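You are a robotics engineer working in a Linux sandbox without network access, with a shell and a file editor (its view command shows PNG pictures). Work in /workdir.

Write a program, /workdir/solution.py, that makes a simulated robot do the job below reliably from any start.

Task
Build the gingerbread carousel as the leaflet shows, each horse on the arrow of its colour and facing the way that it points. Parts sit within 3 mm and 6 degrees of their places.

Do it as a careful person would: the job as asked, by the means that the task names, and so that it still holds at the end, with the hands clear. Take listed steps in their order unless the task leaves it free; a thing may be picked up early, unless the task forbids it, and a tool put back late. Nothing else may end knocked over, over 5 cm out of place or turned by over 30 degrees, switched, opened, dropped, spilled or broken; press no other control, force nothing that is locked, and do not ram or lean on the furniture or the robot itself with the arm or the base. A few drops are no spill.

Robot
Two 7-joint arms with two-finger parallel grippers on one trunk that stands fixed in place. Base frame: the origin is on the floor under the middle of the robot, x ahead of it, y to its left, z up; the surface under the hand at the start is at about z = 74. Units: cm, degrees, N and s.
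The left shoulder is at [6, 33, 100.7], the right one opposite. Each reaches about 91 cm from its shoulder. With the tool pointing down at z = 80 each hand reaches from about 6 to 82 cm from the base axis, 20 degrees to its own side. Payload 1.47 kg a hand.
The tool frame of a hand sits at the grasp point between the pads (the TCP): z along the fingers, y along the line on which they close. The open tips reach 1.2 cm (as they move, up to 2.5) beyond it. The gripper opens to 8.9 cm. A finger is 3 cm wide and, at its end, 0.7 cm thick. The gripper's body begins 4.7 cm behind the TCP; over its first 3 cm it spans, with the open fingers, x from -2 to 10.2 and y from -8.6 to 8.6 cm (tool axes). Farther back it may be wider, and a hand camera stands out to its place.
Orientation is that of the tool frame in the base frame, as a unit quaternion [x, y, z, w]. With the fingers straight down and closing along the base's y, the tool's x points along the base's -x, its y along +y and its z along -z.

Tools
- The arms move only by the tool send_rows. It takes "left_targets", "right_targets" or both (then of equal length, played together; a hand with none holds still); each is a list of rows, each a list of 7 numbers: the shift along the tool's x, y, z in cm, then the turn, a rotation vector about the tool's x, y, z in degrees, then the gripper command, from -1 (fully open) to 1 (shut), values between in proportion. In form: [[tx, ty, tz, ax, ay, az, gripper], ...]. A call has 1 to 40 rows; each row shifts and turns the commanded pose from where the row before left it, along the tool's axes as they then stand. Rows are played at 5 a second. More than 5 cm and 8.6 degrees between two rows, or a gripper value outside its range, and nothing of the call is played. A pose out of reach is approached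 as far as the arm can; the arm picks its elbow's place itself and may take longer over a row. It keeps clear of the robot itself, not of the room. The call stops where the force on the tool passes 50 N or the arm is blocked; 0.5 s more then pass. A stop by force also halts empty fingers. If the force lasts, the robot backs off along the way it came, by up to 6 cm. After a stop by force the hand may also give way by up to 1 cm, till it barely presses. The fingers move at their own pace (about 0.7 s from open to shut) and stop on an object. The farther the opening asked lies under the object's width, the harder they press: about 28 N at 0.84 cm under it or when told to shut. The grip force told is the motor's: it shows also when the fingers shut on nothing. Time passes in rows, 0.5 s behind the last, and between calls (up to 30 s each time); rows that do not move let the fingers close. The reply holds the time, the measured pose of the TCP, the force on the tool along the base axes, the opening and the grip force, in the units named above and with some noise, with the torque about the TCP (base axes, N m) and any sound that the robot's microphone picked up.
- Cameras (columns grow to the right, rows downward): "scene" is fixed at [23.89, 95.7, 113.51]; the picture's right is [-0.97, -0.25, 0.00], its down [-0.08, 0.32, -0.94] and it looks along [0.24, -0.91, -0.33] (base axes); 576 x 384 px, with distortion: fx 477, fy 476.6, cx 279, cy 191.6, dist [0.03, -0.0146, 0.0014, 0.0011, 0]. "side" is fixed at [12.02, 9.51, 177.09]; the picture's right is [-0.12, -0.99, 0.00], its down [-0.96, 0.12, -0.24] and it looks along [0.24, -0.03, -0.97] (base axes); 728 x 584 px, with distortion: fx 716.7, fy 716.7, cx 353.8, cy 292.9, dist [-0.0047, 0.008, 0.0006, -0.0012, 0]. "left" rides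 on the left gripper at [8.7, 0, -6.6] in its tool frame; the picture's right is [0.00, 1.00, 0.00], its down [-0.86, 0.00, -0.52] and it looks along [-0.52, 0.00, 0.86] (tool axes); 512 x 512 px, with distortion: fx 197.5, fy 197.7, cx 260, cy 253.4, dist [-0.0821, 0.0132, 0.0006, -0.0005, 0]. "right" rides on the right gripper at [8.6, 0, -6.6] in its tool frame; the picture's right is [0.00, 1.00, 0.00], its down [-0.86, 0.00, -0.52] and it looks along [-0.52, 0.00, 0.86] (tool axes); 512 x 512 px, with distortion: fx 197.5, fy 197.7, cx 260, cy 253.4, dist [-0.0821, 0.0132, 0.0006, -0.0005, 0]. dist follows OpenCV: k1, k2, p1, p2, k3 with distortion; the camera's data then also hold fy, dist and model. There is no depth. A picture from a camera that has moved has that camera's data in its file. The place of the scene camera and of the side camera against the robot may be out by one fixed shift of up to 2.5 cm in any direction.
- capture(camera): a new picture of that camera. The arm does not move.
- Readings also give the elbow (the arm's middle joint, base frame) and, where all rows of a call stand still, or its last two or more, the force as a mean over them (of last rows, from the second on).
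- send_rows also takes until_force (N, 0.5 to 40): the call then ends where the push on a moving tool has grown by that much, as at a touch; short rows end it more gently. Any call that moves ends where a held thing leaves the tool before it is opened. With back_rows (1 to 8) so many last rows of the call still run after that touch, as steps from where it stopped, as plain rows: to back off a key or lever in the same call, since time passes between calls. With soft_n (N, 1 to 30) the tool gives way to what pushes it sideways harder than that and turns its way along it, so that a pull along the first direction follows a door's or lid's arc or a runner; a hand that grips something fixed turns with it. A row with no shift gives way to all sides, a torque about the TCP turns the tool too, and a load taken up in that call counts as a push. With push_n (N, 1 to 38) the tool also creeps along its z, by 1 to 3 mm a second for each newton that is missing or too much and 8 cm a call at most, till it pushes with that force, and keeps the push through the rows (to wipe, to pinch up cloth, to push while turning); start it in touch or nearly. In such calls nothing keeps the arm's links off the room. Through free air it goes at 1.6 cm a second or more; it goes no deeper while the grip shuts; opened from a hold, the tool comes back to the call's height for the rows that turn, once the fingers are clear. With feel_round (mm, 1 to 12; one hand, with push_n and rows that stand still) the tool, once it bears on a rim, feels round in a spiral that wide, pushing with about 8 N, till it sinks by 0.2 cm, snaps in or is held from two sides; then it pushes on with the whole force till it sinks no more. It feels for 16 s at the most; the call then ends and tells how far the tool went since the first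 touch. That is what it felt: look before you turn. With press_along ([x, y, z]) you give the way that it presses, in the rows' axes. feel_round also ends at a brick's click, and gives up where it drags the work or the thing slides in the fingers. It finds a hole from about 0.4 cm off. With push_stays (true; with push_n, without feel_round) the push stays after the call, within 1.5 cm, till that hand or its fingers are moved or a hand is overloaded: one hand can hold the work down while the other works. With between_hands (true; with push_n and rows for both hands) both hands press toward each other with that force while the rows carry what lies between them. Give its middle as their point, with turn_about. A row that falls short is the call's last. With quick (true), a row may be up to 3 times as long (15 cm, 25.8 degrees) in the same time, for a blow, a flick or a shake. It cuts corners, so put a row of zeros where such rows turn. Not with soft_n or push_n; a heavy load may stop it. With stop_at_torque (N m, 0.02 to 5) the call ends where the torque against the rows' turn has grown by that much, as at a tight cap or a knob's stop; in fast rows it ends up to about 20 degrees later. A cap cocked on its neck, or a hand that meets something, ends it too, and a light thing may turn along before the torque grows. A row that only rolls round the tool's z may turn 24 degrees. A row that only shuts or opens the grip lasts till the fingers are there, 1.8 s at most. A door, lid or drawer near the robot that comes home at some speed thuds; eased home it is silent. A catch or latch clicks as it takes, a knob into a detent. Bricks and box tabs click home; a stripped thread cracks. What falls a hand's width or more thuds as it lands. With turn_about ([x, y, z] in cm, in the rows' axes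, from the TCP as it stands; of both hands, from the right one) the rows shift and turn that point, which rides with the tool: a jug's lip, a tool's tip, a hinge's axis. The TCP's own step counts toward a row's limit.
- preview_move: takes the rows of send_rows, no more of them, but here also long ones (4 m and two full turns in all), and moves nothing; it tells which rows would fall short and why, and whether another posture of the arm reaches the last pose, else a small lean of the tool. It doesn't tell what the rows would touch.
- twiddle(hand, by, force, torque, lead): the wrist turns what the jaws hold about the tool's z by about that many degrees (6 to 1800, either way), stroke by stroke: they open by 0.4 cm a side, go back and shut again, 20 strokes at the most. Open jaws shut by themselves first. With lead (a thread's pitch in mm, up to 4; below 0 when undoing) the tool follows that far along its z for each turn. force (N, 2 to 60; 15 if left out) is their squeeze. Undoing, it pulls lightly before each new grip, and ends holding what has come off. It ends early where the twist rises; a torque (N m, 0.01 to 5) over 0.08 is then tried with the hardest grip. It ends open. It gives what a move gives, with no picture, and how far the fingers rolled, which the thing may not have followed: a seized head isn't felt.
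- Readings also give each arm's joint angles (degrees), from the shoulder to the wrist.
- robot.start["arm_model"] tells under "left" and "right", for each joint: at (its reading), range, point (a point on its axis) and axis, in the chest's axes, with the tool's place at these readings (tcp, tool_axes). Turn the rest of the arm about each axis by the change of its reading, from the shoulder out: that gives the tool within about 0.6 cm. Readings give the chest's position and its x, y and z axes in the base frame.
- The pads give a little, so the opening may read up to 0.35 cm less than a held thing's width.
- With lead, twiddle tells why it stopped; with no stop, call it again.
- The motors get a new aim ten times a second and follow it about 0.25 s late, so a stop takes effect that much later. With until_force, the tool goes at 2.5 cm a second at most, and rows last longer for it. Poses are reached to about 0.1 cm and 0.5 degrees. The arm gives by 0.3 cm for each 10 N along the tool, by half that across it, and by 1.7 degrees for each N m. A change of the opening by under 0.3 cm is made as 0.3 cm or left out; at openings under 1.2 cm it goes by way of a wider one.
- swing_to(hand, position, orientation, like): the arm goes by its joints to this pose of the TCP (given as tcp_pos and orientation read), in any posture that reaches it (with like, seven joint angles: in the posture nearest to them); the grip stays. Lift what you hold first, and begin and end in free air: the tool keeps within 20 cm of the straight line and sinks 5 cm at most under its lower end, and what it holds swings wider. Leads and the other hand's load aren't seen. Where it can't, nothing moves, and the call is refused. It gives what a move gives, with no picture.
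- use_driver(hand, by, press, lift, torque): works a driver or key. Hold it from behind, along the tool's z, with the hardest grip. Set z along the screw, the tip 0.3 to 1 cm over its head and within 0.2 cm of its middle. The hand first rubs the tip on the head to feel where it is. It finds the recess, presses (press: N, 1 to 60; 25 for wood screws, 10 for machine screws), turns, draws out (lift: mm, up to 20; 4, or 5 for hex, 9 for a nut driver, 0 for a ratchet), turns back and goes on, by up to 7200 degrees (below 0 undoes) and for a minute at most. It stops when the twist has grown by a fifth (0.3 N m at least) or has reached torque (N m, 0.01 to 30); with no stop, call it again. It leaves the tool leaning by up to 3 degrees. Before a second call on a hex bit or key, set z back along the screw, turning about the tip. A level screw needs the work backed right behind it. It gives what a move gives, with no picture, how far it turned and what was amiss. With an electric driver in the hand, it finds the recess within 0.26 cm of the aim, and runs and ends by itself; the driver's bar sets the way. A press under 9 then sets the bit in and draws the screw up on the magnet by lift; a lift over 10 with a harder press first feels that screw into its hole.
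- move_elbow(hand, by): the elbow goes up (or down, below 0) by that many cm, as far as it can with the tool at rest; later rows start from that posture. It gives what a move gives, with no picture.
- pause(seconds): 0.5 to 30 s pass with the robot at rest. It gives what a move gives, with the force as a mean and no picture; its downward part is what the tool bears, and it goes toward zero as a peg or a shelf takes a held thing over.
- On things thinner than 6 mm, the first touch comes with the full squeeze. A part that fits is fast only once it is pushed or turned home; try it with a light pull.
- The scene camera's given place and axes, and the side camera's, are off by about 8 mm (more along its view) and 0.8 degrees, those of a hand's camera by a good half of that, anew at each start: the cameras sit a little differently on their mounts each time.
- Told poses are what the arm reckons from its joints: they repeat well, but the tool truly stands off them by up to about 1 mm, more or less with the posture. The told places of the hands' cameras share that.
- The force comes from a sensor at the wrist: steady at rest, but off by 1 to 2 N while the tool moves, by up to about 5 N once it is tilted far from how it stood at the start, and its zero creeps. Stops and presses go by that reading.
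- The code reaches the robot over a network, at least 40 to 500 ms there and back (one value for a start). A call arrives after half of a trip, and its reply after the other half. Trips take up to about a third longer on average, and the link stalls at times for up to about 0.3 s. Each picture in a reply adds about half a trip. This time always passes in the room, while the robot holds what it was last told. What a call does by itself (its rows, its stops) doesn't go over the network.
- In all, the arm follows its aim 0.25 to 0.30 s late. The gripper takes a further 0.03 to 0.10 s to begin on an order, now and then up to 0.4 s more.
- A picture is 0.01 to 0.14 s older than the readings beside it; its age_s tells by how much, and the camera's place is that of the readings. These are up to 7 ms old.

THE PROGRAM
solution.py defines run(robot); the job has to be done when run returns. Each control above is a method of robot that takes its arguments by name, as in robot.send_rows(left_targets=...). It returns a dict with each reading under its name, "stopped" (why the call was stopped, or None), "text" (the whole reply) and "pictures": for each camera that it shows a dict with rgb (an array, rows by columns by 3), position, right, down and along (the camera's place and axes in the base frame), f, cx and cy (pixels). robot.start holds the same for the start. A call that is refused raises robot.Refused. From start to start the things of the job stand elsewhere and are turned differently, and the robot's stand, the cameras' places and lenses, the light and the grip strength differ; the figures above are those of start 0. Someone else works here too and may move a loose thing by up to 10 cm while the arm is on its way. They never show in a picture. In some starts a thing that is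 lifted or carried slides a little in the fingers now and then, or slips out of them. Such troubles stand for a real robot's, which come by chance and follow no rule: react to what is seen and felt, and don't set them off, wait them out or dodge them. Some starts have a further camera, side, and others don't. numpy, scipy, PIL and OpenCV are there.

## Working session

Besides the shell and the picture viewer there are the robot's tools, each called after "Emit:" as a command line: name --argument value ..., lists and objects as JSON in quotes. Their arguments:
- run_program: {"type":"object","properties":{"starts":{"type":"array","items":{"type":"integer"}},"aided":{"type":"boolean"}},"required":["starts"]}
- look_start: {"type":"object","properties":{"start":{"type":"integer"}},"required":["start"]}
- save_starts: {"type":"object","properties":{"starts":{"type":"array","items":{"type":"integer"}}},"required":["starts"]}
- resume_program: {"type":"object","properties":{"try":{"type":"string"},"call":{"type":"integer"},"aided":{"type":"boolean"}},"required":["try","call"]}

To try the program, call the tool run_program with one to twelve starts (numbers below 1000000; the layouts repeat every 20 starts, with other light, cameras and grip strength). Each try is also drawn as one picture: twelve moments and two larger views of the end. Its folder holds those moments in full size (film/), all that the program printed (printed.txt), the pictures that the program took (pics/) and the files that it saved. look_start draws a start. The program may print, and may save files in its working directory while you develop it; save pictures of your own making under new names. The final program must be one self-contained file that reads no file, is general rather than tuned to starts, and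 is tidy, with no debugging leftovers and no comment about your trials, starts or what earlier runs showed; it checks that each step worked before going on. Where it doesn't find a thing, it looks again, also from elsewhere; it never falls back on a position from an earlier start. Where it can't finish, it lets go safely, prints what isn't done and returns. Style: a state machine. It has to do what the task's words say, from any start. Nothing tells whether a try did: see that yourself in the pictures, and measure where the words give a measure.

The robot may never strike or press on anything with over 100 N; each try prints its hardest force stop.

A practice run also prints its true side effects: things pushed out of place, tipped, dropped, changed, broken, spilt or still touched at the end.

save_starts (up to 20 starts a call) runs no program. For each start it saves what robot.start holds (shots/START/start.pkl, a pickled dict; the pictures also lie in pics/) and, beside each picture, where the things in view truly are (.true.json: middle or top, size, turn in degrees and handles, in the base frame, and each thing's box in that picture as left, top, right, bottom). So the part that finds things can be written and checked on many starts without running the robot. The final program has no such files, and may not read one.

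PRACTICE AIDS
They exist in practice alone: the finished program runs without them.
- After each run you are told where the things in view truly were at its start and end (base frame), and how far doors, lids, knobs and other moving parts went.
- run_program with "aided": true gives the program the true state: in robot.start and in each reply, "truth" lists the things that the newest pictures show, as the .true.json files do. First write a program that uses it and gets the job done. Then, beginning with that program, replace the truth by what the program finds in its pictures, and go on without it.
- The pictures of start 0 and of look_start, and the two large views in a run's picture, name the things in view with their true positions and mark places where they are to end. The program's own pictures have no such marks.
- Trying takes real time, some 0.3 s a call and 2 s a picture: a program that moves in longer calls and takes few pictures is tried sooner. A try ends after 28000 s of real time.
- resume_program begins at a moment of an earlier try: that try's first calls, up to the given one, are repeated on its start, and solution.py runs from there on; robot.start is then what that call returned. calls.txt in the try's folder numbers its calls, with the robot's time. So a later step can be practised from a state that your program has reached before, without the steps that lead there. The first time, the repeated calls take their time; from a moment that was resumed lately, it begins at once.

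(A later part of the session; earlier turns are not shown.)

```bash
cd /workdir && sed -n 561,830p src/e_job.py; cat extra.py; cat t.py; cat lib.py; cat mk.sh rc.sh
```

```text
    def miss(self):
        """Where the held part's origin is, from the middle of its seat's mouth."""
        return (self.arm.tool @ self.grasp)[:3, 3] - self.seat[:3, 3] - (0, 0, self.part.kind.sinks)

    def enter(self):
        """Lowers the part a little way into its seat, and looks whether the rim has held it back or tipped it."""
        arm, kind = self.arm, self.part.kind
        target = np.append(self.aside, 0.3)
        start = shifted(self.entry(), target)
        if self.misses:
            arm.move((raised(start, 0.9), 0.5))
        free = arm.lower(raised(start, 0.2), 0.35, 2.5)
        for gain in (0.8, 0.8, 0.5, 0.3):
            free = free and arm.lower(shifted(arm.aim, (target - self.miss()) * [gain, gain, 1]), 0.12, 2.5)
            if np.linalg.norm((target - self.miss())[:2]) < 0.055:
                break
        free = free and arm.lower(raised(arm.aim, -0.6 - self.miss()[2]), 0.07, 2.5)
        seen = self.measure_grasp(arm.look(), [(self.base_model[:1], self.base)] + self.shapes()) > 0.45
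        tilt = tilt_of(arm.tool @ self.grasp)
        if seen and free and tilt < 6.5 and self.miss()[2] + kind.mate * np.sin(np.radians(tilt)) < -0.28:
            return self.sink
        if seen and self.miss()[2] < 0.3 - kind.sinks:
            return self.release
        return self.back_out

    def back_out(self):
        """Lifts the part off the rim. The next try aims toward the side that was held up, or else a little further round."""
        arm, axis = self.arm, (self.arm.tool @ self.grasp)[:3, 2]
        self.misses += 1
        if self.misses > 8:
            raise Mishap(f'the {self.part.kind.name} would not go into its seat')
        if np.linalg.norm(axis[:2]) > 0.08:
            self.aside = 0.5 * self.aside - 0.08 * unit(axis[:2])
        else:
            self.aside = apply(turn('z', 90 * self.misses + 45 * (self.misses > 4)), (0.14 * np.ceil(self.misses / 4), 0, 0))[:2]
        arm.move((raised(arm.aim, 1.2 - min(0, self.miss()[2])), 0.5))
        return self.enter if self.holds() or self.still_held(arm.look()) else self.lost

    def sink(self):
        arm, kind = self.arm, self.part.kind
        room = lowest_tip(arm.tool, arm.opening) - self.seat[2, 3] - kind.floor - 0.1
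        arm.lower(raised(arm.aim, -min(self.miss()[2] + kind.sinks - 0.05, room)), 0.1, 2.5)
        return self.release

    def let_go(self):
        """Opens the jaws and lifts them off the part."""
        arm, part = self.arm, self.part
        T = arm.tool @ self.grasp
        if not part.kind.symmetry:
            part.seat = upright(part.seat[:3, 3], yaw_of(T) - yaw_of(self.base))
        arm.grip(self.jaws.clear)
        arm.move((at_height(arm.aim, max(apply(T, part.kind.points)[:, 2].max() + 4, arm.aim[2, 3] + 2)), 1.2))
        self.grasp = None
        return T

    def release(self):
        self.let_go()
        self.part.placed = True
        return self.check

    def check(self):
        part = self.part
        if self.is_seated(self.arm.look()):
            return self.choose
        part.placed, part.last = False, (self.base @ part.seat)[:3, 3]
        return self.search

    # ---- a part that has strayed

    def lost(self):
        print(f'The {self.part.kind.name} has left the fingers.')
        self.part.last = self.let_go()[:3, 3]
        return self.search

    def search(self):
        """Looks for the part round the place where it last was, and then all over the table."""
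        part, views = self.part, []
        if part.last is not None:
            below = np.append(part.last[:2], self.base[2, 3])
            views = self.views_round(below, self.free_height() - below[2])
            if apart(pose(below), self.base @ part.seat) < 4 and sum(map(self.is_seated, views)) > 1:
                part.placed = True
                return self.choose
            part.pose = self.hunt(views)
        for turn_of_hand in (0, 90, -90):
            for arm in sorted(self.arms, key=lambda arm: arm is not self.arm):
                if part.pose is None:
                    self.use(arm)
                    views += self.overview(turn_of_hand)
                    self.spot(views[-2:])
                    if part.pose is not None:
                        return self.choose
            if part.pose is None:
                part.pose = self.hunt(views)
            if part.pose is not None:
                return self.inspect
        raise Mishap(f'the {part.kind.name} was not found')

    def inspect(self):
        """Measures a strayed part from close by."""
        part, kind = self.part, self.part.kind
        points = apply(part.pose, kind.points)
        part.last = middle = (points.min(0) + points.max(0)) / 2
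        views = self.views_round(middle, points[:, 2].max() - middle[2] + 6)
        T = self.hunt(views, middle)
        if T is None:
            part.pose, part.tries = None, part.tries + 2
            if part.tries > 10:
                raise Mishap(f'the {kind.name} could not be measured')
            return self.search
        others = [(self.base_model[:1], self.base)] + self.shapes(but=part)
        middle = pose((0, 0, kind.height / 2))
        T = Fit(views, kind.fine, with_spin(views, kind, T, others), slack(0.2, 0.2, 3, 8), others, T @ middle).pose
        part.pose = levelled(T @ middle, (1, 2) if kind.flat else (2,)) @ inverse(middle)
        return self.choose

    def fallen_grips(self, T, points):
        """The grips on the present part as it lies at T: (cost, arm, tool's pose, jaws, lean that stands the part up).

        The hand leans toward the part's top. The last entry is None if the hand can't lean back far enough.
        """
        kind, grips = self.part.kind, []
        by_edges = kind.flat and abs(T[2, 0]) < abs(T[2, 1])
        ahead = unit(np.cross(T[:3, 0 if by_edges else 1], (0, 0, 1)) if kind.flat else T[:3, 2] * [1, 1, 0])
        ahead *= np.sign(ahead @ T[:3, 2])
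        tilt, jaws = np.degrees(np.arctan2(ahead @ T[:3, 2], T[2, 2])), kind.edge_jaws if by_edges else kind.jaws
        corner = apply(T, (0, 0, kind.waist)) - (0, 0, min(kind.girth - 0.12, 1.1))
        for side in (1, -1):
            for lean in (-55, -35, -20, 0, 20, 35):
                tool = corner_grip(corner, np.degrees(np.arctan2(*(side * ahead)[1::-1])), lean, jaws)
                back = np.clip(lean - side * tilt, *LEANS)
                back = back if abs(lean - side * tilt - back) <= (kind.rights or 3) else None
                grips += [(self.cost(arm, tool, jaws, points) + (8 if back is None else 0), arm, tool, jaws, back) for arm in self.arms]
        return sorted(grips, key=lambda grip: grip[0])

    def resting(self, tool, grasp, place):
        """The tool, shifted so that the part in it comes to rest over a place on the board."""
        points = apply(tool @ grasp, self.part.kind.points)
        lowest = min(points[:, 2].min(), lowest_tip(tool, 1) - 0.12)
        return shifted(tool, place - (*(points.min(0) + points.max(0))[:2] / 2, lowest))

    def set_downs(self, arm, tool, jaws, back, points):
        """Where a grip on a fallen part may set it down, upright or else lying better: (cost, tool's pose)."""
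        kind, grasp, options = self.part.kind, inverse(tool) @ self.part.pose, []
        if back is not None and kind.rights is None:
            seats = [self.base @ self.part.seat @ turn('z', yaw) @ inverse(grasp) for yaw in (0, 180)]
            return [(self.cost(arm, seat, jaws, points), seat) for seat in seats]
        places, things = apply(self.board, BOARD_PLACES), self.obstacles(but=self.part)
        room = np.array([np.min(np.linalg.norm(things[:, :2] - place[:2], axis=1) - 0.3 * np.minimum(things[:, 2] - place[2], 13))
                         for place in places])
        reach = np.linalg.norm(places[:, :2] - arm.shoulder[:2, 3], axis=1)
        worth = np.minimum(room, 5) - np.maximum(abs(reach - 45) - 8, 0) / 5 - np.linalg.norm(places - tool[:3, 3], axis=1) / 40
        for _ in range(5):
            place = places[worth.argmax()]
            worth[np.linalg.norm(places - place, axis=1) < 6] = -np.inf
            for yaw in range(0, 360, 30):
                put = self.resting(pointing_down(place, yaw, pitch_of(tool) if back is None else back), grasp, place)
                lying = apply(put @ grasp, np.linspace((0, 0, 0), (0, 0, kind.height), 5))
                gap = np.linalg.norm(things[:, None, :2] - lying[:, :2], axis=2).min() - kind.radius
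                cost = self.cost(arm, put, jaws, points) + 8 * max(0, 2 - gap)
                if back is None and cost < 15:
                    cost += self.fallen_grips(put @ grasp, points)[0][0]
                options.append((cost, put))
        return options

    def plan_righting(self):
        """Chooses a grip on a fallen part and the place to set it down."""
        points, best = self.surroundings(), None
        grips = self.fallen_grips(self.part.pose, points)
        for price, arm, tool, jaws, back in [grip for grip in grips if grip[0] < 32 and grip[1].reaches(grip[2])][:4]:
            if best and price > best[0]:
                break
            options = sorted(self.set_downs(arm, tool, jaws, back, points), key=lambda option: option[0])
            cost, put = next((option for option in options[:6] if arm.reaches(option[1])), (np.inf, None))
            if price + cost < (best[0] if best else 55):
                best = price + cost, arm, tool, jaws, back, put
        if best is None or self.part.kind.name == 'roof':
            raise Mishap(f'the {self.part.kind.name} lies where it cannot be picked up')
        _, arm, self.pick, self.jaws, self.lean, self.put = best
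        self.use(arm)
        return self.pick_up

    def pick_up(self):
        arm, part, kind = self.arm, self.part, self.part.kind
        self.travel(self.pick)
        arm.asked = self.jaws.clear
        over = raised(self.pick, apply(part.pose, kind.points)[:, 2].max() + 0.8 - lowest_tip(self.pick, arm.asked))
        arm.move((at_height(over, max(over[2, 3], self.free_height() - 4)), 2.5), (over, 1.5))
        part.last = self.pick[:3, 3]
        if not self.close_on_part():
            part.pose = None
            return self.search
        arm.move((raised(arm.aim, 1), 0.3), (raised(arm.aim, 3), 1))
        if not self.holds():
            return self.lost
        view = arm.look()
        fit = Fit([view], kind.fine, view.tool @ self.grasp, (0.1, 0.1, 0.1, 3, 2, 3), pivot=view.tool @ pose((0, 0, 2)))
        if fit.support > 0.5:
            self.grasp = inverse(view.tool) @ fit.pose
        self.place_yaw = yaw_of(self.put)
        return self.carry if self.lean is not None and kind.rights is None else self.set_down

    def set_down(self):
        """Turns the part that was picked up and puts it on a free place of the board."""
        arm, part, kind = self.arm, self.part, self.part.kind
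        height = self.free_height() + max(0, kind.waist - 2)
        arm.move((arm.within_reach(at_height(arm.aim, height)), 2))
        arm.swing(arm.within_reach(at_height(self.put, height)))
        arm.move((at_height(self.put, height - 4), 2), (raised(self.put, 3), 1.5))
        if not self.holds():
            return self.lost
        self.measure_grasp(arm.look())
        T = arm.tool @ self.grasp
        tool = levelled(T, (2,), 12) @ inverse(self.grasp) if self.lean is not None else arm.aim
        put = self.resting(tool, self.grasp, np.append(apply(T, kind.points).mean(0)[:2], self.board[2, 3] + BOARD))
        arm.move((raised(put, 1), 0.7))
        arm.lower(put, 0.1, 2.5)
        T = self.let_go()
        part.last = T[:3, 3]
        if self.lean is None:
            part.pose = T
            return self.inspect
        part.pose = upright((*T[:2, 3], self.board[2, 3] + BOARD), yaw_of(T))
        return self.choose

    # ---- the end

    def finish(self):
        for arm in self.arms:
            self.park(arm)

    def give_up(self):
        """Lays a held part down where it was taken, and takes the hands away."""
        print('Not done:', ', '.join(part.kind.name for part in self.parts if not part.placed) or 'the carousel')
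        arm = self.arm
        if self.grasp is not None:
            first, last = (at_height(T, self.free_height() + self.part.kind.hold - 3) for T in (arm.aim, self.pick))
            arm.move((raised(arm.aim, 2), 0.5), (first, 2), *arm.level_way(first, last, 2))
            arm.lower(self.pick, 0.4, 3)
            self.let_go()
        return self.finish if self.base is not None else None


def list_parts(colours):
    """The parts in the leaflet's order."""
    seats = [(horse_kind(colour), raised(slot, -1.6)) for colour, slot in zip(colours, SLOTS)]
    seats += [(KINDS['column'], pose((0, 0, -1.6)))] + [(KINDS['stick'], raised(HOLES[k], -1.6)) for k in (1, 2, 0, 3, 4)]
    seats += [(KINDS['roof'], pose((0, 0, 8.0)))] + [(KINDS['gumdrop'], raised(hole, 8.85)) for hole in HOLES]
    seats += [(KINDS['cone'], pose((0, 0, 8.85))), (KINDS['star'], upright((0, 0, 12.85), 90))]
    return [Part(kind, seat) for kind, seat in seats]


def calibration_stations(arm, base):
    """Poses of the tool from which its camera sees the base from different sides and distances."""
    inward, heading, stations = unit((arm.shoulder - base)[:3, 3] * [1, 1, 0]), arm.heading(base), []
    for yaw, pitch, roll, back, height in ((120, 0, 0, 6, 26.6), (50, 0, 25, 6, 26.6), (0, -12, 0, 12, 29.6),
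                                           (-50, 0, -25, 6, 26.6), (-160, 25, 0, 0, 26.6)):
        tool = pointing_down((0, 0, 0), heading + arm.sign * yaw, pitch, -arm.sign * roll)
        sight = apply(tool, (-0.25, 0, 0.97))
        stations.append(shifted(tool, base[:3, 3] + sight * height / sight[2] - apply(tool, CAMERA) + back * inward))
    return stations + [pointing_down(base[:3, 3] + (0, 0, 8), heading + arm.sign * yaw) @ pose((-2, 0, 0)) for yaw in (-110, 50)]


def run(robot):
    Job(robot).run()
def hook(job,r):
    rng=np.random.default_rng(int(abs(r.start['right_tcp_pos'][0]*100)+abs(r.start['left_tcp_pos'][1]*1000))+SEED)
    victims={int(rng.integers(0,5)),int(rng.integers(5,11)),int(rng.integers(12,17)),int(rng.integers(17,19))}
    carry=Job.carry; giveup=Job.give_up
    def patched(self):
        i=self.parts.index(self.part); arm=self.arm
        if i in victims:
            victims.discard(i)
            def send(rows,**g):
                del arm.send
                k=int(rng.integers(5,len(rows)-1)); rows=[list(x) for x in rows[:k+2]]; j=rows[0][6]
                for x in rows[k:]: x[6]=j-0.2
                out=arm.send(rows+[[0]*6+[j-0.2]]*2+[[0]*6+[j]]*2); r.say('DROPPED',self.part.kind.name,k,(inverse(self.board)@arm.tool@self.grasp)[:3,3]); return out
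            arm.send=send
        return carry(self)
    patched.__name__='carry'; Job.carry=patched
    def give_up(self):
        if self.grasp is not None or self.part is None or self.part.placed: return giveup(self)
        r.say('SKIPPED',self.part.kind.name); p=self.part
        if p.kind.name in('column','stick','roof','cone'): return giveup(self)
        self.parts[self.parts.index(p)].placed=True; return self.choose
    Job.give_up=give_up
SEED=0
from lib import *
import copy
exec(open('devrun.py').read())
class R: 
    start=pickle.load(open('shots/4/start.pkl','rb')); Refused=Exception
def job_at(p):
    r=R(); r.start=dict(R.start); job=restore(r,copy.deepcopy(p['ctx']['before'])); job.arm.readings.update(p['read']); return job
rt=recognise_tumbled
def recognise_tumbled(clues,kind,place,floor,others):
    t=time.time(); f=rt(clues,kind,place,floor,others); print('  at',place.round(1),f'sup {f.support:.2f} met {f.met:.0f} mid',apply(f.pose,(0,0,kind.height/2)).round(1),'axis',f.pose[:3,2].round(2),f'{time.time()-t:.1f}s'); FITS.append(f); return f
FITS=[]; import lib; lib.recognise_tumbled=recognise_tumbled
for run_ in ('032_start35','032_start33'):
    L=[p for p in log(run_) if p['tag']=='search cone']; job=job_at(L[0]); V=[view_of(p) for p in L]
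    print(run_,job.base[:3,3]); job.hunt(V)
    c=Clue(V[0],['tan'],[(job.base_model,job.base)]+[(q.kind.model,T) for q,T in job.known(but=job.part)])
    if run_[-1]=='5': ims=[v.rgb.clip(0,255).astype(np.uint8)[:330] for v in V]+[(255*v.mask('tan')).astype(np.uint8)[:330] for v in V]
save('a',grid(ims,3))
import glob,pickle,sys,time
for _f in sorted(glob.glob('/workdir/src/*.py')): exec(compile(open(_f).read(),_f,'exec'))
from util import save,up,grid,load,truth
np.set_printoptions(precision=3,suppress=True,linewidth=200)
def log(r):
    L=pickle.load(open(f'/workdir/runs/{r}/log.pkl','rb'))
    for a,b in zip(L,L[1:]): b.setdefault('ctx',a.get('ctx'))
    return L
def show(fit,k=4,i=0,pad=14,size=None):
    c=fit.contours[i]; uv=c.view.project(apply(fit.pose,c.points))
    if not len(uv): return np.zeros((10,10,3),np.uint8)
    lo=np.maximum(uv.min(0)-pad,0).astype(int); hi=(uv.max(0)+pad).astype(int)
    if size: k=size/(hi-lo).max()
    im=up(c.view.rgb[lo[1]:hi[1],lo[0]:hi[0]].clip(0,255).astype(np.uint8),k)
    e=c.errors(fit.pose)
    for p,w,ee in zip(uv,c.weight,e):
        q=((p-lo+.5)*k-.5)
        cv2.circle(im,(int(round(q[0])),int(round(q[1]))),1,(0,255,0) if w>.2 and abs(ee)<.7 else (0,0,255) if w<=.2 else (255,0,255),-1)
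    return im
def flat(view,T,w,h,res):
    u=(np.arange(int(w/res))-int(w/res)//2)*res; v=(np.arange(int(h/res))-int(h/res)//2)*res
    P=apply(T,np.stack(np.broadcast_arrays(u[None,:],-v[:,None],0*u[None,:]),-1))
    uv=view.project(P).astype(np.float32)
    return cv2.remap(view.rgb,uv[...,0],uv[...,1],cv2.INTER_CUBIC).clip(0,255).astype(np.uint8)
def view_of(p):
    c=p['cam']; m=p['ctx']['mounts'][c]; v=View(p,m[0],m[1],m[2]); rd=p['read']
    v.tool=pose(rd[c+'_tcp_pos']+m[3],Rotation.from_quat(rd[c+'_orientation'])); v.others=[(hand_model(rd[c+'_opening']),v.tool)]; v.open_rows=307; return v
def drawn(p,names=None,size=420,pad=16,whole=False):
    v=view_of(p); fs=[f for f in p.get('fits',[]) if (names is None or f['name'] in names) and len(f['uv'])]
    if fs and not whole:
        uv=np.vstack([f['uv'] for f in fs]); lo=np.maximum(uv.min(0)-pad,0).astype(int); hi=np.minimum(uv.max(0)+pad,512).astype(int)
    else: lo,hi=np.array([0,0]),np.array([512,420])
    k=size/(hi-lo).max(); im=up((255*(v.rgb[lo[1]:hi[1],lo[0]:hi[0]]/240).clip(0,1)**.8).astype(np.uint8),k)
    for f in fs:
        for q,w,e in zip(f['uv'],f['w'],f['e']):
            q=(q-lo+.5)*k-.5; cv2.circle(im,(int(round(q[0])),int(round(q[1]))),1,(0,255,0) if w>.2 and abs(e)<.9 else (0,0,255) if w<=.2 else (255,0,255),-1)
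    cv2.putText(im,f"{p['n']} {p['tag'][:14]}",(2,12),0,.45,(255,255,0)); return im
def byn(L): return {p['n']:p for p in L}
# sh mk.sh [run n state [extra.py]]
cd /workdir; cat src/*.py dev.py devrun.py > solution.py
if [ -n "$2" ]; then python -c "
import pickle,zlib,base64
S=pickle.load(open('runs/$1/states.pkl','rb'))[$2,'$3']
print('STATE=',base64.b64encode(zlib.compress(pickle.dumps(S))))" >> solution.py; fi
[ -f extra.py ] && cat extra.py >> solution.py
python -c "import ast;ast.parse(open('solution.py').read())"
# sh rc.sh RUN : recovery events
grep -E "DROPPED|MISHAP|heard|Error|^== (lost|search|inspect|plan_righting|pick_up|set_down|back_out|approach .* -> choose|take .* -> choose|check .* -> search|choose .* lean [1-9])" runs/$1/trace.txt | sed -e 's/  */ /g; s/ cpu [0-9.]*//; s/ \[(.*//; s/^== //; s/\(\.[0-9]\)[0-9]*/\1/g; s/ horse//' | grep -v "^lost" | cut -c1-${2:-120}
```

```bash
cd /workdir && cat dev.py devrun.py; cat sm.sh; ls runs | tail -15; ls runs/033_start47
```

```text
import pickle, time
np.set_printoptions(precision=3,suppress=True,linewidth=220)
class Logged:
    def __init__(s,r): s.r=r; s.start=r.start; s.Refused=r.Refused; s.log=[]; s.last=r.start; s.tag=''; s.n=0; s.t0=time.time(); s.lines=[]
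    def __getattr__(s,name):
        def call(**kw):
            s.n+=1
            out=getattr(s.r,name)(**kw)
            if name=='capture':
                p=dict(out['pictures'][kw['camera']]); p.update(tag=s.tag,cam=kw['camera'],n=s.n,read={k:v for k,v in s.last.items() if k not in('pictures','arm_model')}); s.log.append(p)
            elif 't' in out:
                s.last=out; h=kw.get('hand') or ('left' if 'left_targets' in kw else 'right')
                extra={k:v for k,v in kw.items() if k in('until_force','push_n','soft_n','feel_round')}
                s.lines.append(f"#{s.n} t{out['t']:.1f} [{s.tag}] {name} {h} {len(kw.get(h+'_targets',[]))} {extra or ''} {out[h+'_tcp_pos']} {s.err(h,out)} F{out[h+'_force']} o{out[h+'_opening']} g{out[h+'_grip_force']} {(out['stopped'] or '')[:75]} {[l for l in out['text'].split(chr(10)) if 'heard' in l or 'felt' in l] or ''}")
            return out
        return call
    def err(s,h,out):
        j=s.__dict__.get('job')
        if j is None: return ''
        a=j.arms[h=='left']; e=np.add(out[h+'_tcp_pos'],a.offset)-a.aim[:3,3]
        t='e(%.2f %.2f %.2f)'%tuple(e)
        if j.grasp is not None and s.tag.startswith(('enter','sink')): t+=' m(%.2f %.2f %.2f)'%tuple(j.miss()+np.subtract(out[h+'_tcp_pos'],a.readings[h+'_tcp_pos']))
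        return t
    def say(s,*a): s.lines.append('   '+' '.join(map(str,a)))
    def dump(s):
        pickle.dump(s.log,open('log.pkl','wb')); open('trace.txt','w').write('\n'.join(s.lines)+'\n')
import traceback, base64, zlib
def snapshot(job):
    d={k:v for k,v in job.__dict__.items() if k not in('robot','arms','arm','parked','parts','part','base_model','cur','views','racks','jaws')}
    arms=[{k:v for k,v in a.__dict__.items() if k not in('robot','readings')} for a in job.arms]
    parts=[{k:v for k,v in p.__dict__.items() if k!='kind'} for p in job.parts]
    return dict(d=d,racks=[(k.name,p) for k,p in job.racks],edge=job.part is not None and job.jaws is not None and job.jaws is job.part.kind.edge_jaws,arms=arms,parts=parts,arm=job.arms.index(job.arm),parked=[job.arms.index(a) for a in job.parked],part=job.parts.index(job.part) if job.part else None,
                colours=[p.kind.name.split()[0] for p in sorted((p for p in job.parts if 'horse' in p.kind.name),key=lambda p:np.arctan2(p.seat[1,3],p.seat[0,3])%(2*np.pi))],readings={k:v for k,v in job.arms[0].readings.items() if k not in('pictures',)})
def restore(r,S):
    r.start={**S['readings'],**r.start}
    if 'cone' in S['colours']: S['colours']=list(ARROW_COLOURS)
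    job=Job(r); job.__dict__.update({k:v for k,v in S['d'].items() if not hasattr(Job,k)}); job.base_model=base_model(S['colours']); job.parts=list_parts(S['colours'])
    for a,x in zip(job.arms,S['arms']): a.__dict__.update(x)
    match=[min(range(len(S['parts'])),key=lambda i:np.linalg.norm(S['parts'][i]['seat'][:3,3]-p.seat[:3,3])) for p in job.parts]
    if S['part'] is not None: S['part']=match.index(S['part'])
    for p,x in zip(job.parts,[S['parts'][i] for i in match]): p.__dict__.update({k:v for k,v in x.items() if k!='seat' or x['placed']})
    kinds={p.kind.name:p.kind for p in job.parts}
    if 'racks' in S: job.racks=[(kinds[k],p) for k,p in S['racks']]
    else: job.board=job.base; job.racks=[(p.kind,p.pose[:3,3]) for p in job.parts if p.kind.racked and p.pose is not None]
    if S['part'] is not None: k=job.parts[S['part']].kind; job.jaws=k.edge_jaws if S.get('edge') else k.jaws
    job.arm=job.arms[S['arm']]; job.parked={job.arms[i] for i in S['parked']}; job.part=None if S['part'] is None else job.parts[S['part']]
    return job
def run(robot):
    r=Logged(robot)
    if 'STATE' in globals():
        S=pickle.loads(zlib.decompress(base64.b64decode(STATE))); job=restore(r,S); state=getattr(job,S['state']); r.n=S['n']
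    else: job=Job(r); state=job.find_base
    r.job=job
    if 'hook' in globals(): hook(job,r); state=getattr(job,state.__name__)
    init=Fit.__init__
    names={id(m):n for n,k in KINDS.items() for m in(k.model,k.fine)}
    def fit(s,views,model,guess,slack,*a,**k):
        init(s,views,model,guess,slack,*a,**k); name=names.get(id(model),'base' if len(model)==22 else 'horse')
        if s.support>.35 or not r.tag.startswith(('calib','search')):
            rel=s.pose if job.base is None else inverse(job.base)@s.pose
            r.say('fit',name,f'sup {s.support:.2f} n {s.count}',s.change,'rel',rel[:3,3],f'yaw {yaw_of(rel):.1f} tilt {tilt_of(rel):.1f}')
        if r.log: r.log[-1].setdefault('fits',[]).append(dict(name=name,pose=s.pose,guess=guess,sup=s.support,uv=s.contours[-1].view.project(apply(s.pose,s.contours[-1].points)),w=s.contours[-1].weight,e=s.contours[-1].errors(s.pose)))
    Fit.__init__=fit
    states={}
    try:
        while state:
            name=state.__name__; r.tag=name+(' '+job.part.kind.name if job.part else ''); t=time.process_time(); n0=len(r.log); S=None
            if job.arm is not None: S=snapshot(job); S.update(state=name,n=r.n); S=pickle.loads(pickle.dumps(S)); states[r.n,name]=S
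            try: nxt=state()
            except (Mishap,r.Refused) as e:
                print('Stopped:',e); r.say('MISHAP',e); nxt=job.give_up if name not in('give_up','finish') else None
            extra=''
            if name in('enter','sink') and job.grasp is not None: extra=f'miss {job.miss()}'
            if name in('take','line_up','enter') and job.grasp is not None: extra+=f' grasp {unstep(job.grasp@turn("x",180))[:3]} tilt {tilt_of(job.grasp):.1f}'
            if name=='plan_righting' and job.put is not None: extra=f'{job.arm.side} pick {job.pick[:3,3]} y{yaw_of(job.pick):.0f} p{pitch_of(job.pick):.0f} put {job.put[:3,3]} y{yaw_of(job.put):.0f} p{pitch_of(job.put):.0f} {job.lean}'
            if name in('inspect','set_down') and job.part.pose is not None: extra=f'mid {apply(job.part.pose,(0,0,job.part.kind.height/2))} axis {job.part.pose[:3,2]} y {job.part.pose[:3,1]}'
            if name=='choose' and nxt==job.approach: extra=f'{job.part.kind.name} {job.arm.side} {job.pick_yaw:.0f} {job.place_yaw:.0f} lean {job.lean}'
            if name in('calibrate_cameras','search'): extra=str([(p.kind.name,None if p.pose is None else ((inverse(job.base)@p.pose)[:2,3].round(1).tolist(),round(yaw_of(p.pose)))) for p in job.parts if not p.placed])+str([(unstep(a.mount),a.offset,a.eye_offset) for a in job.arms])+str(job.base[:3,3])
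            r.lines.append(f'== {r.tag} -> {nxt and nxt.__name__} n {r.n} cpu {time.process_time()-t:.1f} {extra}')
            for p in r.log[n0:]: p['ctx']=dict(mounts={a.side:(a.mount,a.eye_offset,a.cast,a.offset) for a in job.arms},base=job.base,grasp=job.grasp,before=S)
            state=nxt
            if 'STOP' in globals() and STOP(job,r,state): break
    except BaseException:
        r.lines.append(traceback.format_exc()); raise
    finally:
        r.dump(); pickle.dump(states,open('states.pkl','wb')); print('real',round(time.time()-r.t0),'s')
# sh sm.sh RUN : unusual events of a run
python - "$1" <<'P'
import re,sys
L=open(f'/workdir/runs/{sys.argv[1]}/trace.txt').read().split('\n')
usual={'find_base':'calibrate_cameras','calibrate_cameras':'choose','choose':'approach','approach':'take','take':'carry','carry':'line_up','line_up':'enter','enter':'sink','sink':'release','release':'check','check':'choose'}
g0=None;last=[]
for i,l in enumerate(L):
    if l.startswith('=='):
        a=l.split()[1]; b=l.split('-> ')[1].split()[0]
        m=re.search(r'grasp \[(.*?)\] tilt ([\d.]+)',l); odd=usual.get(a)!=b or (a=='choose' and 'lean 0' not in l)
        if m:
            g=[float(x) for x in m[1].split()]+[float(m[2])]
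            if a!='take' and g0 and (max(abs(x-y) for x,y in zip(g[:3],g0))>.25 or abs(g[3]-g0[3])>2.5): odd=True
            g0=g
        if odd: print(re.sub(' +',' ',l)[:135])
        if a=='check' and re.search('roof|cone|star',l): print('   ',re.sub(' +',' ',L[i-1])[:140])
    elif 'MISHAP' in l or 'heard' in l or ('stopped' in l and not re.search(r'\[(enter|sink)',l)) or 'Error' in l or 'DROPPED' in l: print(re.sub(' +',' ',l)[:190])
P
032_start39
032_start40
032_start41
033_start42
033_start43
033_start44
033_start45
033_start46
033_start47
033_start48
033_start49
033_start50
033_start51
033_start52
033_start53
calls.txt
film
film.png
pics
printed.txt
solution.py
```

```bash
cd /workdir && for s in 42 43 44 45 46 48 49 50 51 52 53; do echo "--- $s"; sh rc.sh 033_start$s 110 | head -32; done
```

```text
--- 42
#96 t248.1 [carry pink] send_rows right 24 [45.3, 1.6, 90.8] e(3.1 -11.0 -0.0) F[0.0, -0.2, 0.1] o0.8 g0.1 ['h
 DROPPED pink 18 [ -3.3 -11.0 6.7]
search pink -> inspect n 106
inspect pink -> choose n 117 mid [46.4 -1.2 78.4] axis [ 0. -0. 1.] y [ 0.7 -0.6 -0. ]
#269 t686.3 [carry stick] send_rows right 23 [40.8, -1.4, 96.4] e(-1.5 -9.6 -0.0) F[0.2, -0.4, 0.6] o0.8 g0.1 
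 DROPPED stick 17 [ -7.8 -14.1 8.0]
search stick -> inspect n 296
inspect stick -> search n 308 
search stick -> inspect n 324
inspect stick -> search n 336 
 MISHAP the stick was not found
search stick -> give_up n 370
--- 43
 DROPPED green 12 [ 3.6 -26.9 6.8]
search green -> inspect n 155
inspect green -> choose n 166 mid [ 46.3 -12.4 80.1] axis [0. 0. 1.] y [-0.2 0.9 -0. ]
#215 t501.2 [carry stick] send_rows left 18 [33.9, 0.5, 101.1] e(-11.7 -24.0 0.0) F[0.5, 0.3, 0.6] o0.8 g0.0 [
 DROPPED stick 12 [ -9.1 -16.6 12.7]
search stick -> inspect n 224
inspect stick -> choose n 235 mid [39.5 -0.9 75.7] axis [ 0.9 -0.0 0.2] y [ 0.1 -0.7 -0.6]
plan_righting stick -> pick_up n 235 left pick [41.2 -0.9 78.6 ] y-0 p20 put [37.3 -0.6 83.5 ] y-60 p-55 -55.0
pick_up stick -> set_down n 243 
set_down stick -> choose n 251 mid [38.5 -2.6 81.1] axis [0. 0. 1.] y [-0.3 -0.9 0. ]
approach stick -> choose n 254 
 MISHAP the stick was not found
search stick -> give_up n 287
--- 44
 DROPPED blue 8 [ 1.7 -14.7 6.8]
search blue -> inspect n 127
inspect blue -> choose n 138 mid [ 56.7 -13.4 79.5] axis [-0.0 0.5 0.8 ] y [-0.0 0.8 -0.5 ]
plan_righting blue -> pick_up n 138 right pick [ 56.7 -14.5 79.7] y-90 p-0 put [ 50.4 -27.2 78.4] y-0 p31 30.6
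pick_up blue -> search n 146 
 MISHAP the blue was not found
search blue -> give_up n 180
approach green -> choose n 185 
approach green -> choose n 190 
approach green -> choose n 195 
search green -> inspect n 202
inspect green -> choose n 213 mid [ 56.9 -35.6 79.0] axis [-0. 0. 1.] y [-0.0 1. -0. ]
approach green -> choose n 218 
search green -> inspect n 225
inspect green -> choose n 236 mid [ 56.4 -35.8 79.3] axis [-0.2 -0.1 0.9] y [-0.0 0.9 0.1]
#368 t1009.6 [carry stick] send_rows right 28 [54.6, -8.1, 96.3] e(-1.4 -3.6 0.0) F[0.1, -0.5, 1.2] o0.7 g0.1 
 DROPPED stick 22 [ 0.8 -11.0 7.9]
search stick -> inspect n 386
inspect stick -> search n 397 
 MISHAP the stick was not found
search stick -> give_up n 431
--- 45
#117 t264.8 [carry blue] send_rows right 17 [48.2, 0.0, 90.8] e(1.8 -4.3 -0.0) F[0.1, -0.1, 0.2] o0.8 g0.0 ['h
 DROPPED blue 11 [ -0.1 -10.4 6.8]
search blue -> inspect n 127
inspect blue -> choose n 138 mid [49.5 -0.4 77.8 ] axis [0.0 0.7 0.6] y [-0.0 0.6 -0.7]
plan_righting blue -> pick_up n 138 right pick [49.4 -1.9 78.5] y91 p-0 put [ 44.3 -13.5 78.3] y120 p-48 -48.4
pick_up blue -> search n 144 
search blue -> inspect n 169
inspect blue -> search n 180 
 MISHAP the blue was not found
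search blue -> give_up n 214
approach green -> choose n 219 
approach green -> choose n 224 
approach green -> choose n 229 
search green -> inspect n 236
inspect green -> choose n 247 mid [ 51.1 -28.0 79.0] axis [-0. -0. 1.] y [0.0 1. 0. ]
approach green -> choose n 252 
search green -> inspect n 259
inspect green -> choose n 270 mid [ 51.1 -28.0 79.0] axis [-0. -0. 1.] y [0.0 1. 0. ]
#271 t879.4 [approach green] send_rows right 4 [51.1, -27.9, 88.7] e(0.0 0.0 -7.2) F[-0.3, -0.6, 0.6] o1.9 g0.
 MISHAP something broke
 DROPPED stick 8 [-10.8 -22.3 7.9]
search stick -> inspect n 331
inspect stick -> choose n 342 mid [ 36.7 -15.7 81.8] axis [-0. 0. -1.] y [ 0.9 -0.2 -0. ]
plan_righting stick -> pick_up n 342 left pick [ 36.7 -15.6 82.5] y-66 p-20 put [36.6 50.4 82.0] y30 p-20 None
pick_up stick -> search n 349 
search stick -> inspect n 365
inspect stick -> choose n 376 mid [ 36.7 -15.7 81.0] axis [ 0. -0. 1.] y [0.2 0.9 0. ]
check stick -> search n 399 
search stick -> inspect n 415
inspect stick -> choose n 427 mid [42.1 15.0 79.9] axis [ 0. -0. 1.] y [-0.9 -0.3 -0. ]
check stick -> search n 446 
search stick -> inspect n 453
--- 46
 DROPPED purple 8 [ 2.5 -25.3 6.8]
search purple -> inspect n 87
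inspect purple -> choose n 98 mid [ 51.4 -20.0 79.0] axis [-0. -0. 1.] y [-0.0 1. 0. ]
 DROPPED stick 5 [-11.5 -21.5 5.6]
back_out stick -> lost n 222 
search stick -> inspect n 239
inspect stick -> search n 250 
search stick -> inspect n 256
inspect stick -> choose n 268 mid [ 36.9 -13.7 81.6] axis [ 0. 0. -1.] y [-0.9 0.1 -0. ]
plan_righting stick -> pick_up n 268 right pick [ 37.1 -13.4 82.4] y52 p35 put [31.6 -6.7 82.0] y60 p35 None
pick_up stick -> set_down n 276 
set_down stick -> inspect n 284 mid [31.5 -6.9 81.2] axis [-0.0 0.0 -1. ] y [-1. 0.0 0.0]
inspect stick -> search n 297 
 MISHAP the stick was not found
search stick -> give_up n 331
--- 48
 DROPPED purple 10 [ 2.2 -22.7 6.8]
search purple -> inspect n 88
inspect purple -> choose n 99 mid [ 45.7 -22.4 80.2] axis [0. 0. 1.] y [-0.2 0.9 0. ]
 DROPPED stick 8 [ -9.5 -27.6 8.0]
search stick -> inspect n 269
inspect stick -> choose n 280 mid [ 31.4 -27.7 81.7] axis [-0. 0. -1.] y [-0.9 -0.2 -0. ]
plan_righting stick -> pick_up n 280 left pick [ 31.2 -26.7 82.3] y-81 p-55 put [30.7 -6.1 81.8] y-60 p-55 Non
pick_up stick -> set_down n 289 
set_down stick -> inspect n 299 mid [31.2 -6.9 81.4] axis [-0.0 -0.0 -1. ] y [-0.8 -0.5 0.0]
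inspect stick -> search n 311 
search stick -> inspect n 336
inspect stick -> search n 347 
 MISHAP the stick was not found
search stick -> give_up n 381
--- 49
#94 t221.8 [carry pink] send_rows right 26 [37.6, -5.6, 90.7] e(2.1 -7.4 -0.0) F[-0.2, -0.3, -0.1] o0.8 g0.0 [
 DROPPED pink 20 [-4.3 -7.3 6.7]
search pink -> inspect n 104
inspect pink -> choose n 115 mid [ 39.5 -13.4 75.8] axis [-0.1 -0.9 0. ] y [ 0. -0. -1.]
plan_righting pink -> pick_up n 117 left pick [ 39.8 -11.3 77.9] y-98 p-0 put [49.3 16.7 78.1] y180 p-0 None
pick_up pink -> set_down n 125 
set_down pink -> inspect n 133 mid [46.5 17.0 76.2] axis [-1. -0.0 0.0 ] y [-0.0 -0.0 -1. ]
inspect pink -> choose n 145 mid [46.6 17.0 75.9] axis [-1. 0.0 0. ] y [-0. 0. -1.]
plan_righting pink -> pick_up n 145 left pick [48.5 17.0 78.4] y180 p35 put [45.1 18.0 78.2] y-30 p-55 -54.9
pick_up pink -> set_down n 154 
set_down pink -> choose n 162 mid [47.0 16.5 78.4] axis [0. 0. 1.] y [ 0.8 -0.4 0. ]
approach pink -> choose n 165 
search pink -> inspect n 171
inspect pink -> choose n 182 mid [47.9 15.5 75.9] axis [ 0.8 -0.4 0. ] y [ 0. -0. -1.]
plan_righting pink -> pick_up n 182 left pick [46.1 16.5 78.3] y-28 p-20 put [49.3 16.7 78.4] y180 p-20 None
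pick_up pink -> set_down n 192 
set_down pink -> inspect n 200 mid [46.5 17.0 76.1 ] axis [-1. -0.0 0.0] y [-0.0 0.0 -1. ]
inspect pink -> choose n 212 mid [46.6 17.0 75.9] axis [-1. 0.0 0. ] y [-0. 0. -1.]
plan_righting pink -> pick_up n 212 left pick [48.4 17.0 78.4] y180 p35 put [45.1 18.0 78.2] y-30 p-55 -54.9
pick_up pink -> set_down n 222 
set_down pink -> choose n 230 mid [47.1 16.5 78.4] axis [0. 0. 1.] y [ 0.8 -0.5 0. ]
approach pink -> choose n 233 
search pink -> inspect n 239
inspect pink -> choose n 250 mid [49.2 14.7 75.9] axis [ 0.8 -0.5 0. ] y [ 0. -0. -1.]
plan_righting pink -> pick_up n 250 left pick [47.5 15.9 78.0] y-36 p-0 put [49.3 16.7 78.1] y180 p-0 None
pick_up pink -> set_down n 259 
set_down pink -> inspect n 267 mid [46.4 17.0 76.1] axis [-1. -0.0 0.0 ] y [-0.0 0.0 -1. ]
inspect pink -> search n 279 
search pink -> inspect n 286
 MISHAP the pink could not be measured
inspect pink -> give_up n 297 
 DROPPED stick 6 [-11.5 -40.0 8.0]
--- 50
 DROPPED blue 6 [ 2.9 -17.5 6.8]
search blue -> inspect n 133
inspect blue -> choose n 144 mid [ 50.5 -16.4 77.6] axis [-0.0 -1. 0. ] y [-0. 0. 1.]
plan_righting blue -> pick_up n 144 right pick [ 50.5 -15.2 79.9 ] y90 p-55 put [ 45.0 -17.3 78.4] y30 p35 34.
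pick_up blue -> set_down n 153 
set_down blue -> choose n 161 mid [ 43.5 -18.6 78.4 ] axis [0. 0. 1.] y [0.8 0.5 0. ]
choose blue -> approach n 161 blue horse right -56 -17 lean 10
approach blue -> choose n 164 
search blue -> inspect n 170
inspect blue -> choose n 181 mid [ 40.2 -20.4 75.8] axis [-0.8 -0.4 0. ] y [0. 0. 1.]
plan_righting blue -> pick_up n 183 left pick [ 42.3 -19.3 78.4] y-152 p-35 put [50.5 20.1 78.4] y-30 p-35 Non
pick_up blue -> set_down n 191 
set_down blue -> inspect n 199 mid [53.1 18.8 76.0] axis [ 0.8 -0.5 -0.0] y [-0.0 -0.0 1. ]
inspect blue -> choose n 211 mid [53.0 18.8 75.9 ] axis [ 0.8 -0.5 0. ] y [-0. 0. 1.]
plan_righting blue -> pick_up n 211 left pick [51.2 19.8 77.9] y-30 p-0 put [33.6 42.6 78.0 ] y30 p-0 None
pick_up blue -> set_down n 222 
set_down blue -> inspect n 230 mid [36.5 44.1 76.1] axis [0.8 0.4 0.0] y [-0.0 -0.0 1. ]
inspect blue -> choose n 242 mid [36.4 44.0 75.9] axis [0.8 0.5 0. ] y [-0. -0. 1.]
plan_righting blue -> pick_up n 242 left pick [34.8 43.1 78.4] y30 p35 put [28.7 41.0 78.2] y-60 p-55 -54.9
pick_up blue -> set_down n 251 
set_down blue -> choose n 259 mid [30.2 38.9 78.4 ] axis [0. 0. 1.] y [-0.4 0.8 0. ]
approach blue -> choose n 262 
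search blue -> inspect n 277
inspect blue -> choose n 289 mid [30.5 37.6 75.9] axis [ 0.3 -0.9 0. ] y [-0. 0. 1.]
plan_righting blue -> pick_up n 289 left pick [29.5 39.8 78.4] y-67 p-35 put [35.0 41.5 78.4] y90 p-35 None
pick_up blue -> set_down n 298 
set_down blue -> inspect n 306 mid [34.7 44.5 76.0] axis [0.0 1. 0.0] y [ 0.0 -0.0 1. ]
inspect blue -> choose n 318 mid [34.7 44.4 75.9] axis [0.0 1. 0. ] y [ 0. -0. 1.]
plan_righting blue -> pick_up n 318 left pick [34.7 42.6 78.4] y90 p35 put [28.7 41.0 78.2] y-60 p-55 -54.9
pick_up blue -> set_down n 327 
set_down blue -> choose n 335 mid [30.2 38.9 78.4 ] axis [0. 0. 1.] y [-0.5 0.8 0. ]
approach blue -> choose n 338 
--- 51
#115 t247.5 [carry blue] send_rows right 16 [43.2, 2.7, 90.7] e(2.5 -5.7 -0.0) F[-0.2, 0.1, 0.3] o0.9 g0.0 ['h
 DROPPED blue 10 [ 0.5 -11.8 6.8]
search blue -> inspect n 124
inspect blue -> choose n 135 mid [44.7 0.3 78.4] axis [0. 0. 1.] y [-0.1 0.9 -0. ]
#247 t549.7 [carry stick] send_rows left 20 [38.9, -3.8, 96.4] e(-11.6 -18.4 0.0) F[0.1, 0.1, 0.1] o0.7 g0.1 [
 DROPPED stick 14 [ -3.7 -18.4 8.0]
search stick -> inspect n 265
inspect stick -> search n 277 
 MISHAP the stick was not found
search stick -> give_up n 311
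--- 52
back_out pink -> enter n 111 
#155 t319.5 [carry green] send_rows right 23 [47.8, -9.2, 90.7] e(-0.8 -13.4 -0.0) F[-0.1, -0.9, -0.9] o0.8 g0
 DROPPED green 17 [ 4.3 -17.2 6.8]
search green -> inspect n 164
inspect green -> choose n 175 mid [ 47.7 -13.3 80.2] axis [0. 0. 1.] y [-0.4 0.8 0. ]
 DROPPED stick 25 [ 0.8 4.1 12.8 ]
search stick -> inspect n 234
inspect stick -> search n 245 
search stick -> inspect n 261
inspect stick -> choose n 273 mid [56.1 9.8 74.5] axis [-0.1 -0.9 -0.0] y [-0.9 0.1 0.2]
 MISHAP the stick lies where it cannot be picked up
plan_righting stick -> give_up n 273 
--- 53
#75 t177.7 [carry purple] send_rows right 26 [43.5, 2.1, 90.8] e(2.4 -15.6 0.0) F[-0.2, -0.2, -0.2] o0.8 g0.1 
 DROPPED purple 20 [ 0.3 -9.5 6.8]
search purple -> inspect n 85
inspect purple -> choose n 96 mid [44.3 -0.4 78.4] axis [ 0. -0. 1.] y [-1. -0.0 0. ]
back_out purple -> enter n 115 
back_out pink -> enter n 146 
back_out pink -> enter n 153 
back_out pink -> enter n 160 
back_out stick -> enter n 247 
back_out stick -> enter n 255 
#334 t707.9 [carry stick] send_rows right 30 [45.5, 4.2, 96.3] e(-0.0 -0.0 -0.0) F[-0.3, -0.4, 0.1] o0.7 g0.0 
 DROPPED stick 24 [ 2.3 -7.4 7.9]
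 MISHAP the stick was not found
search stick -> give_up n 371
```

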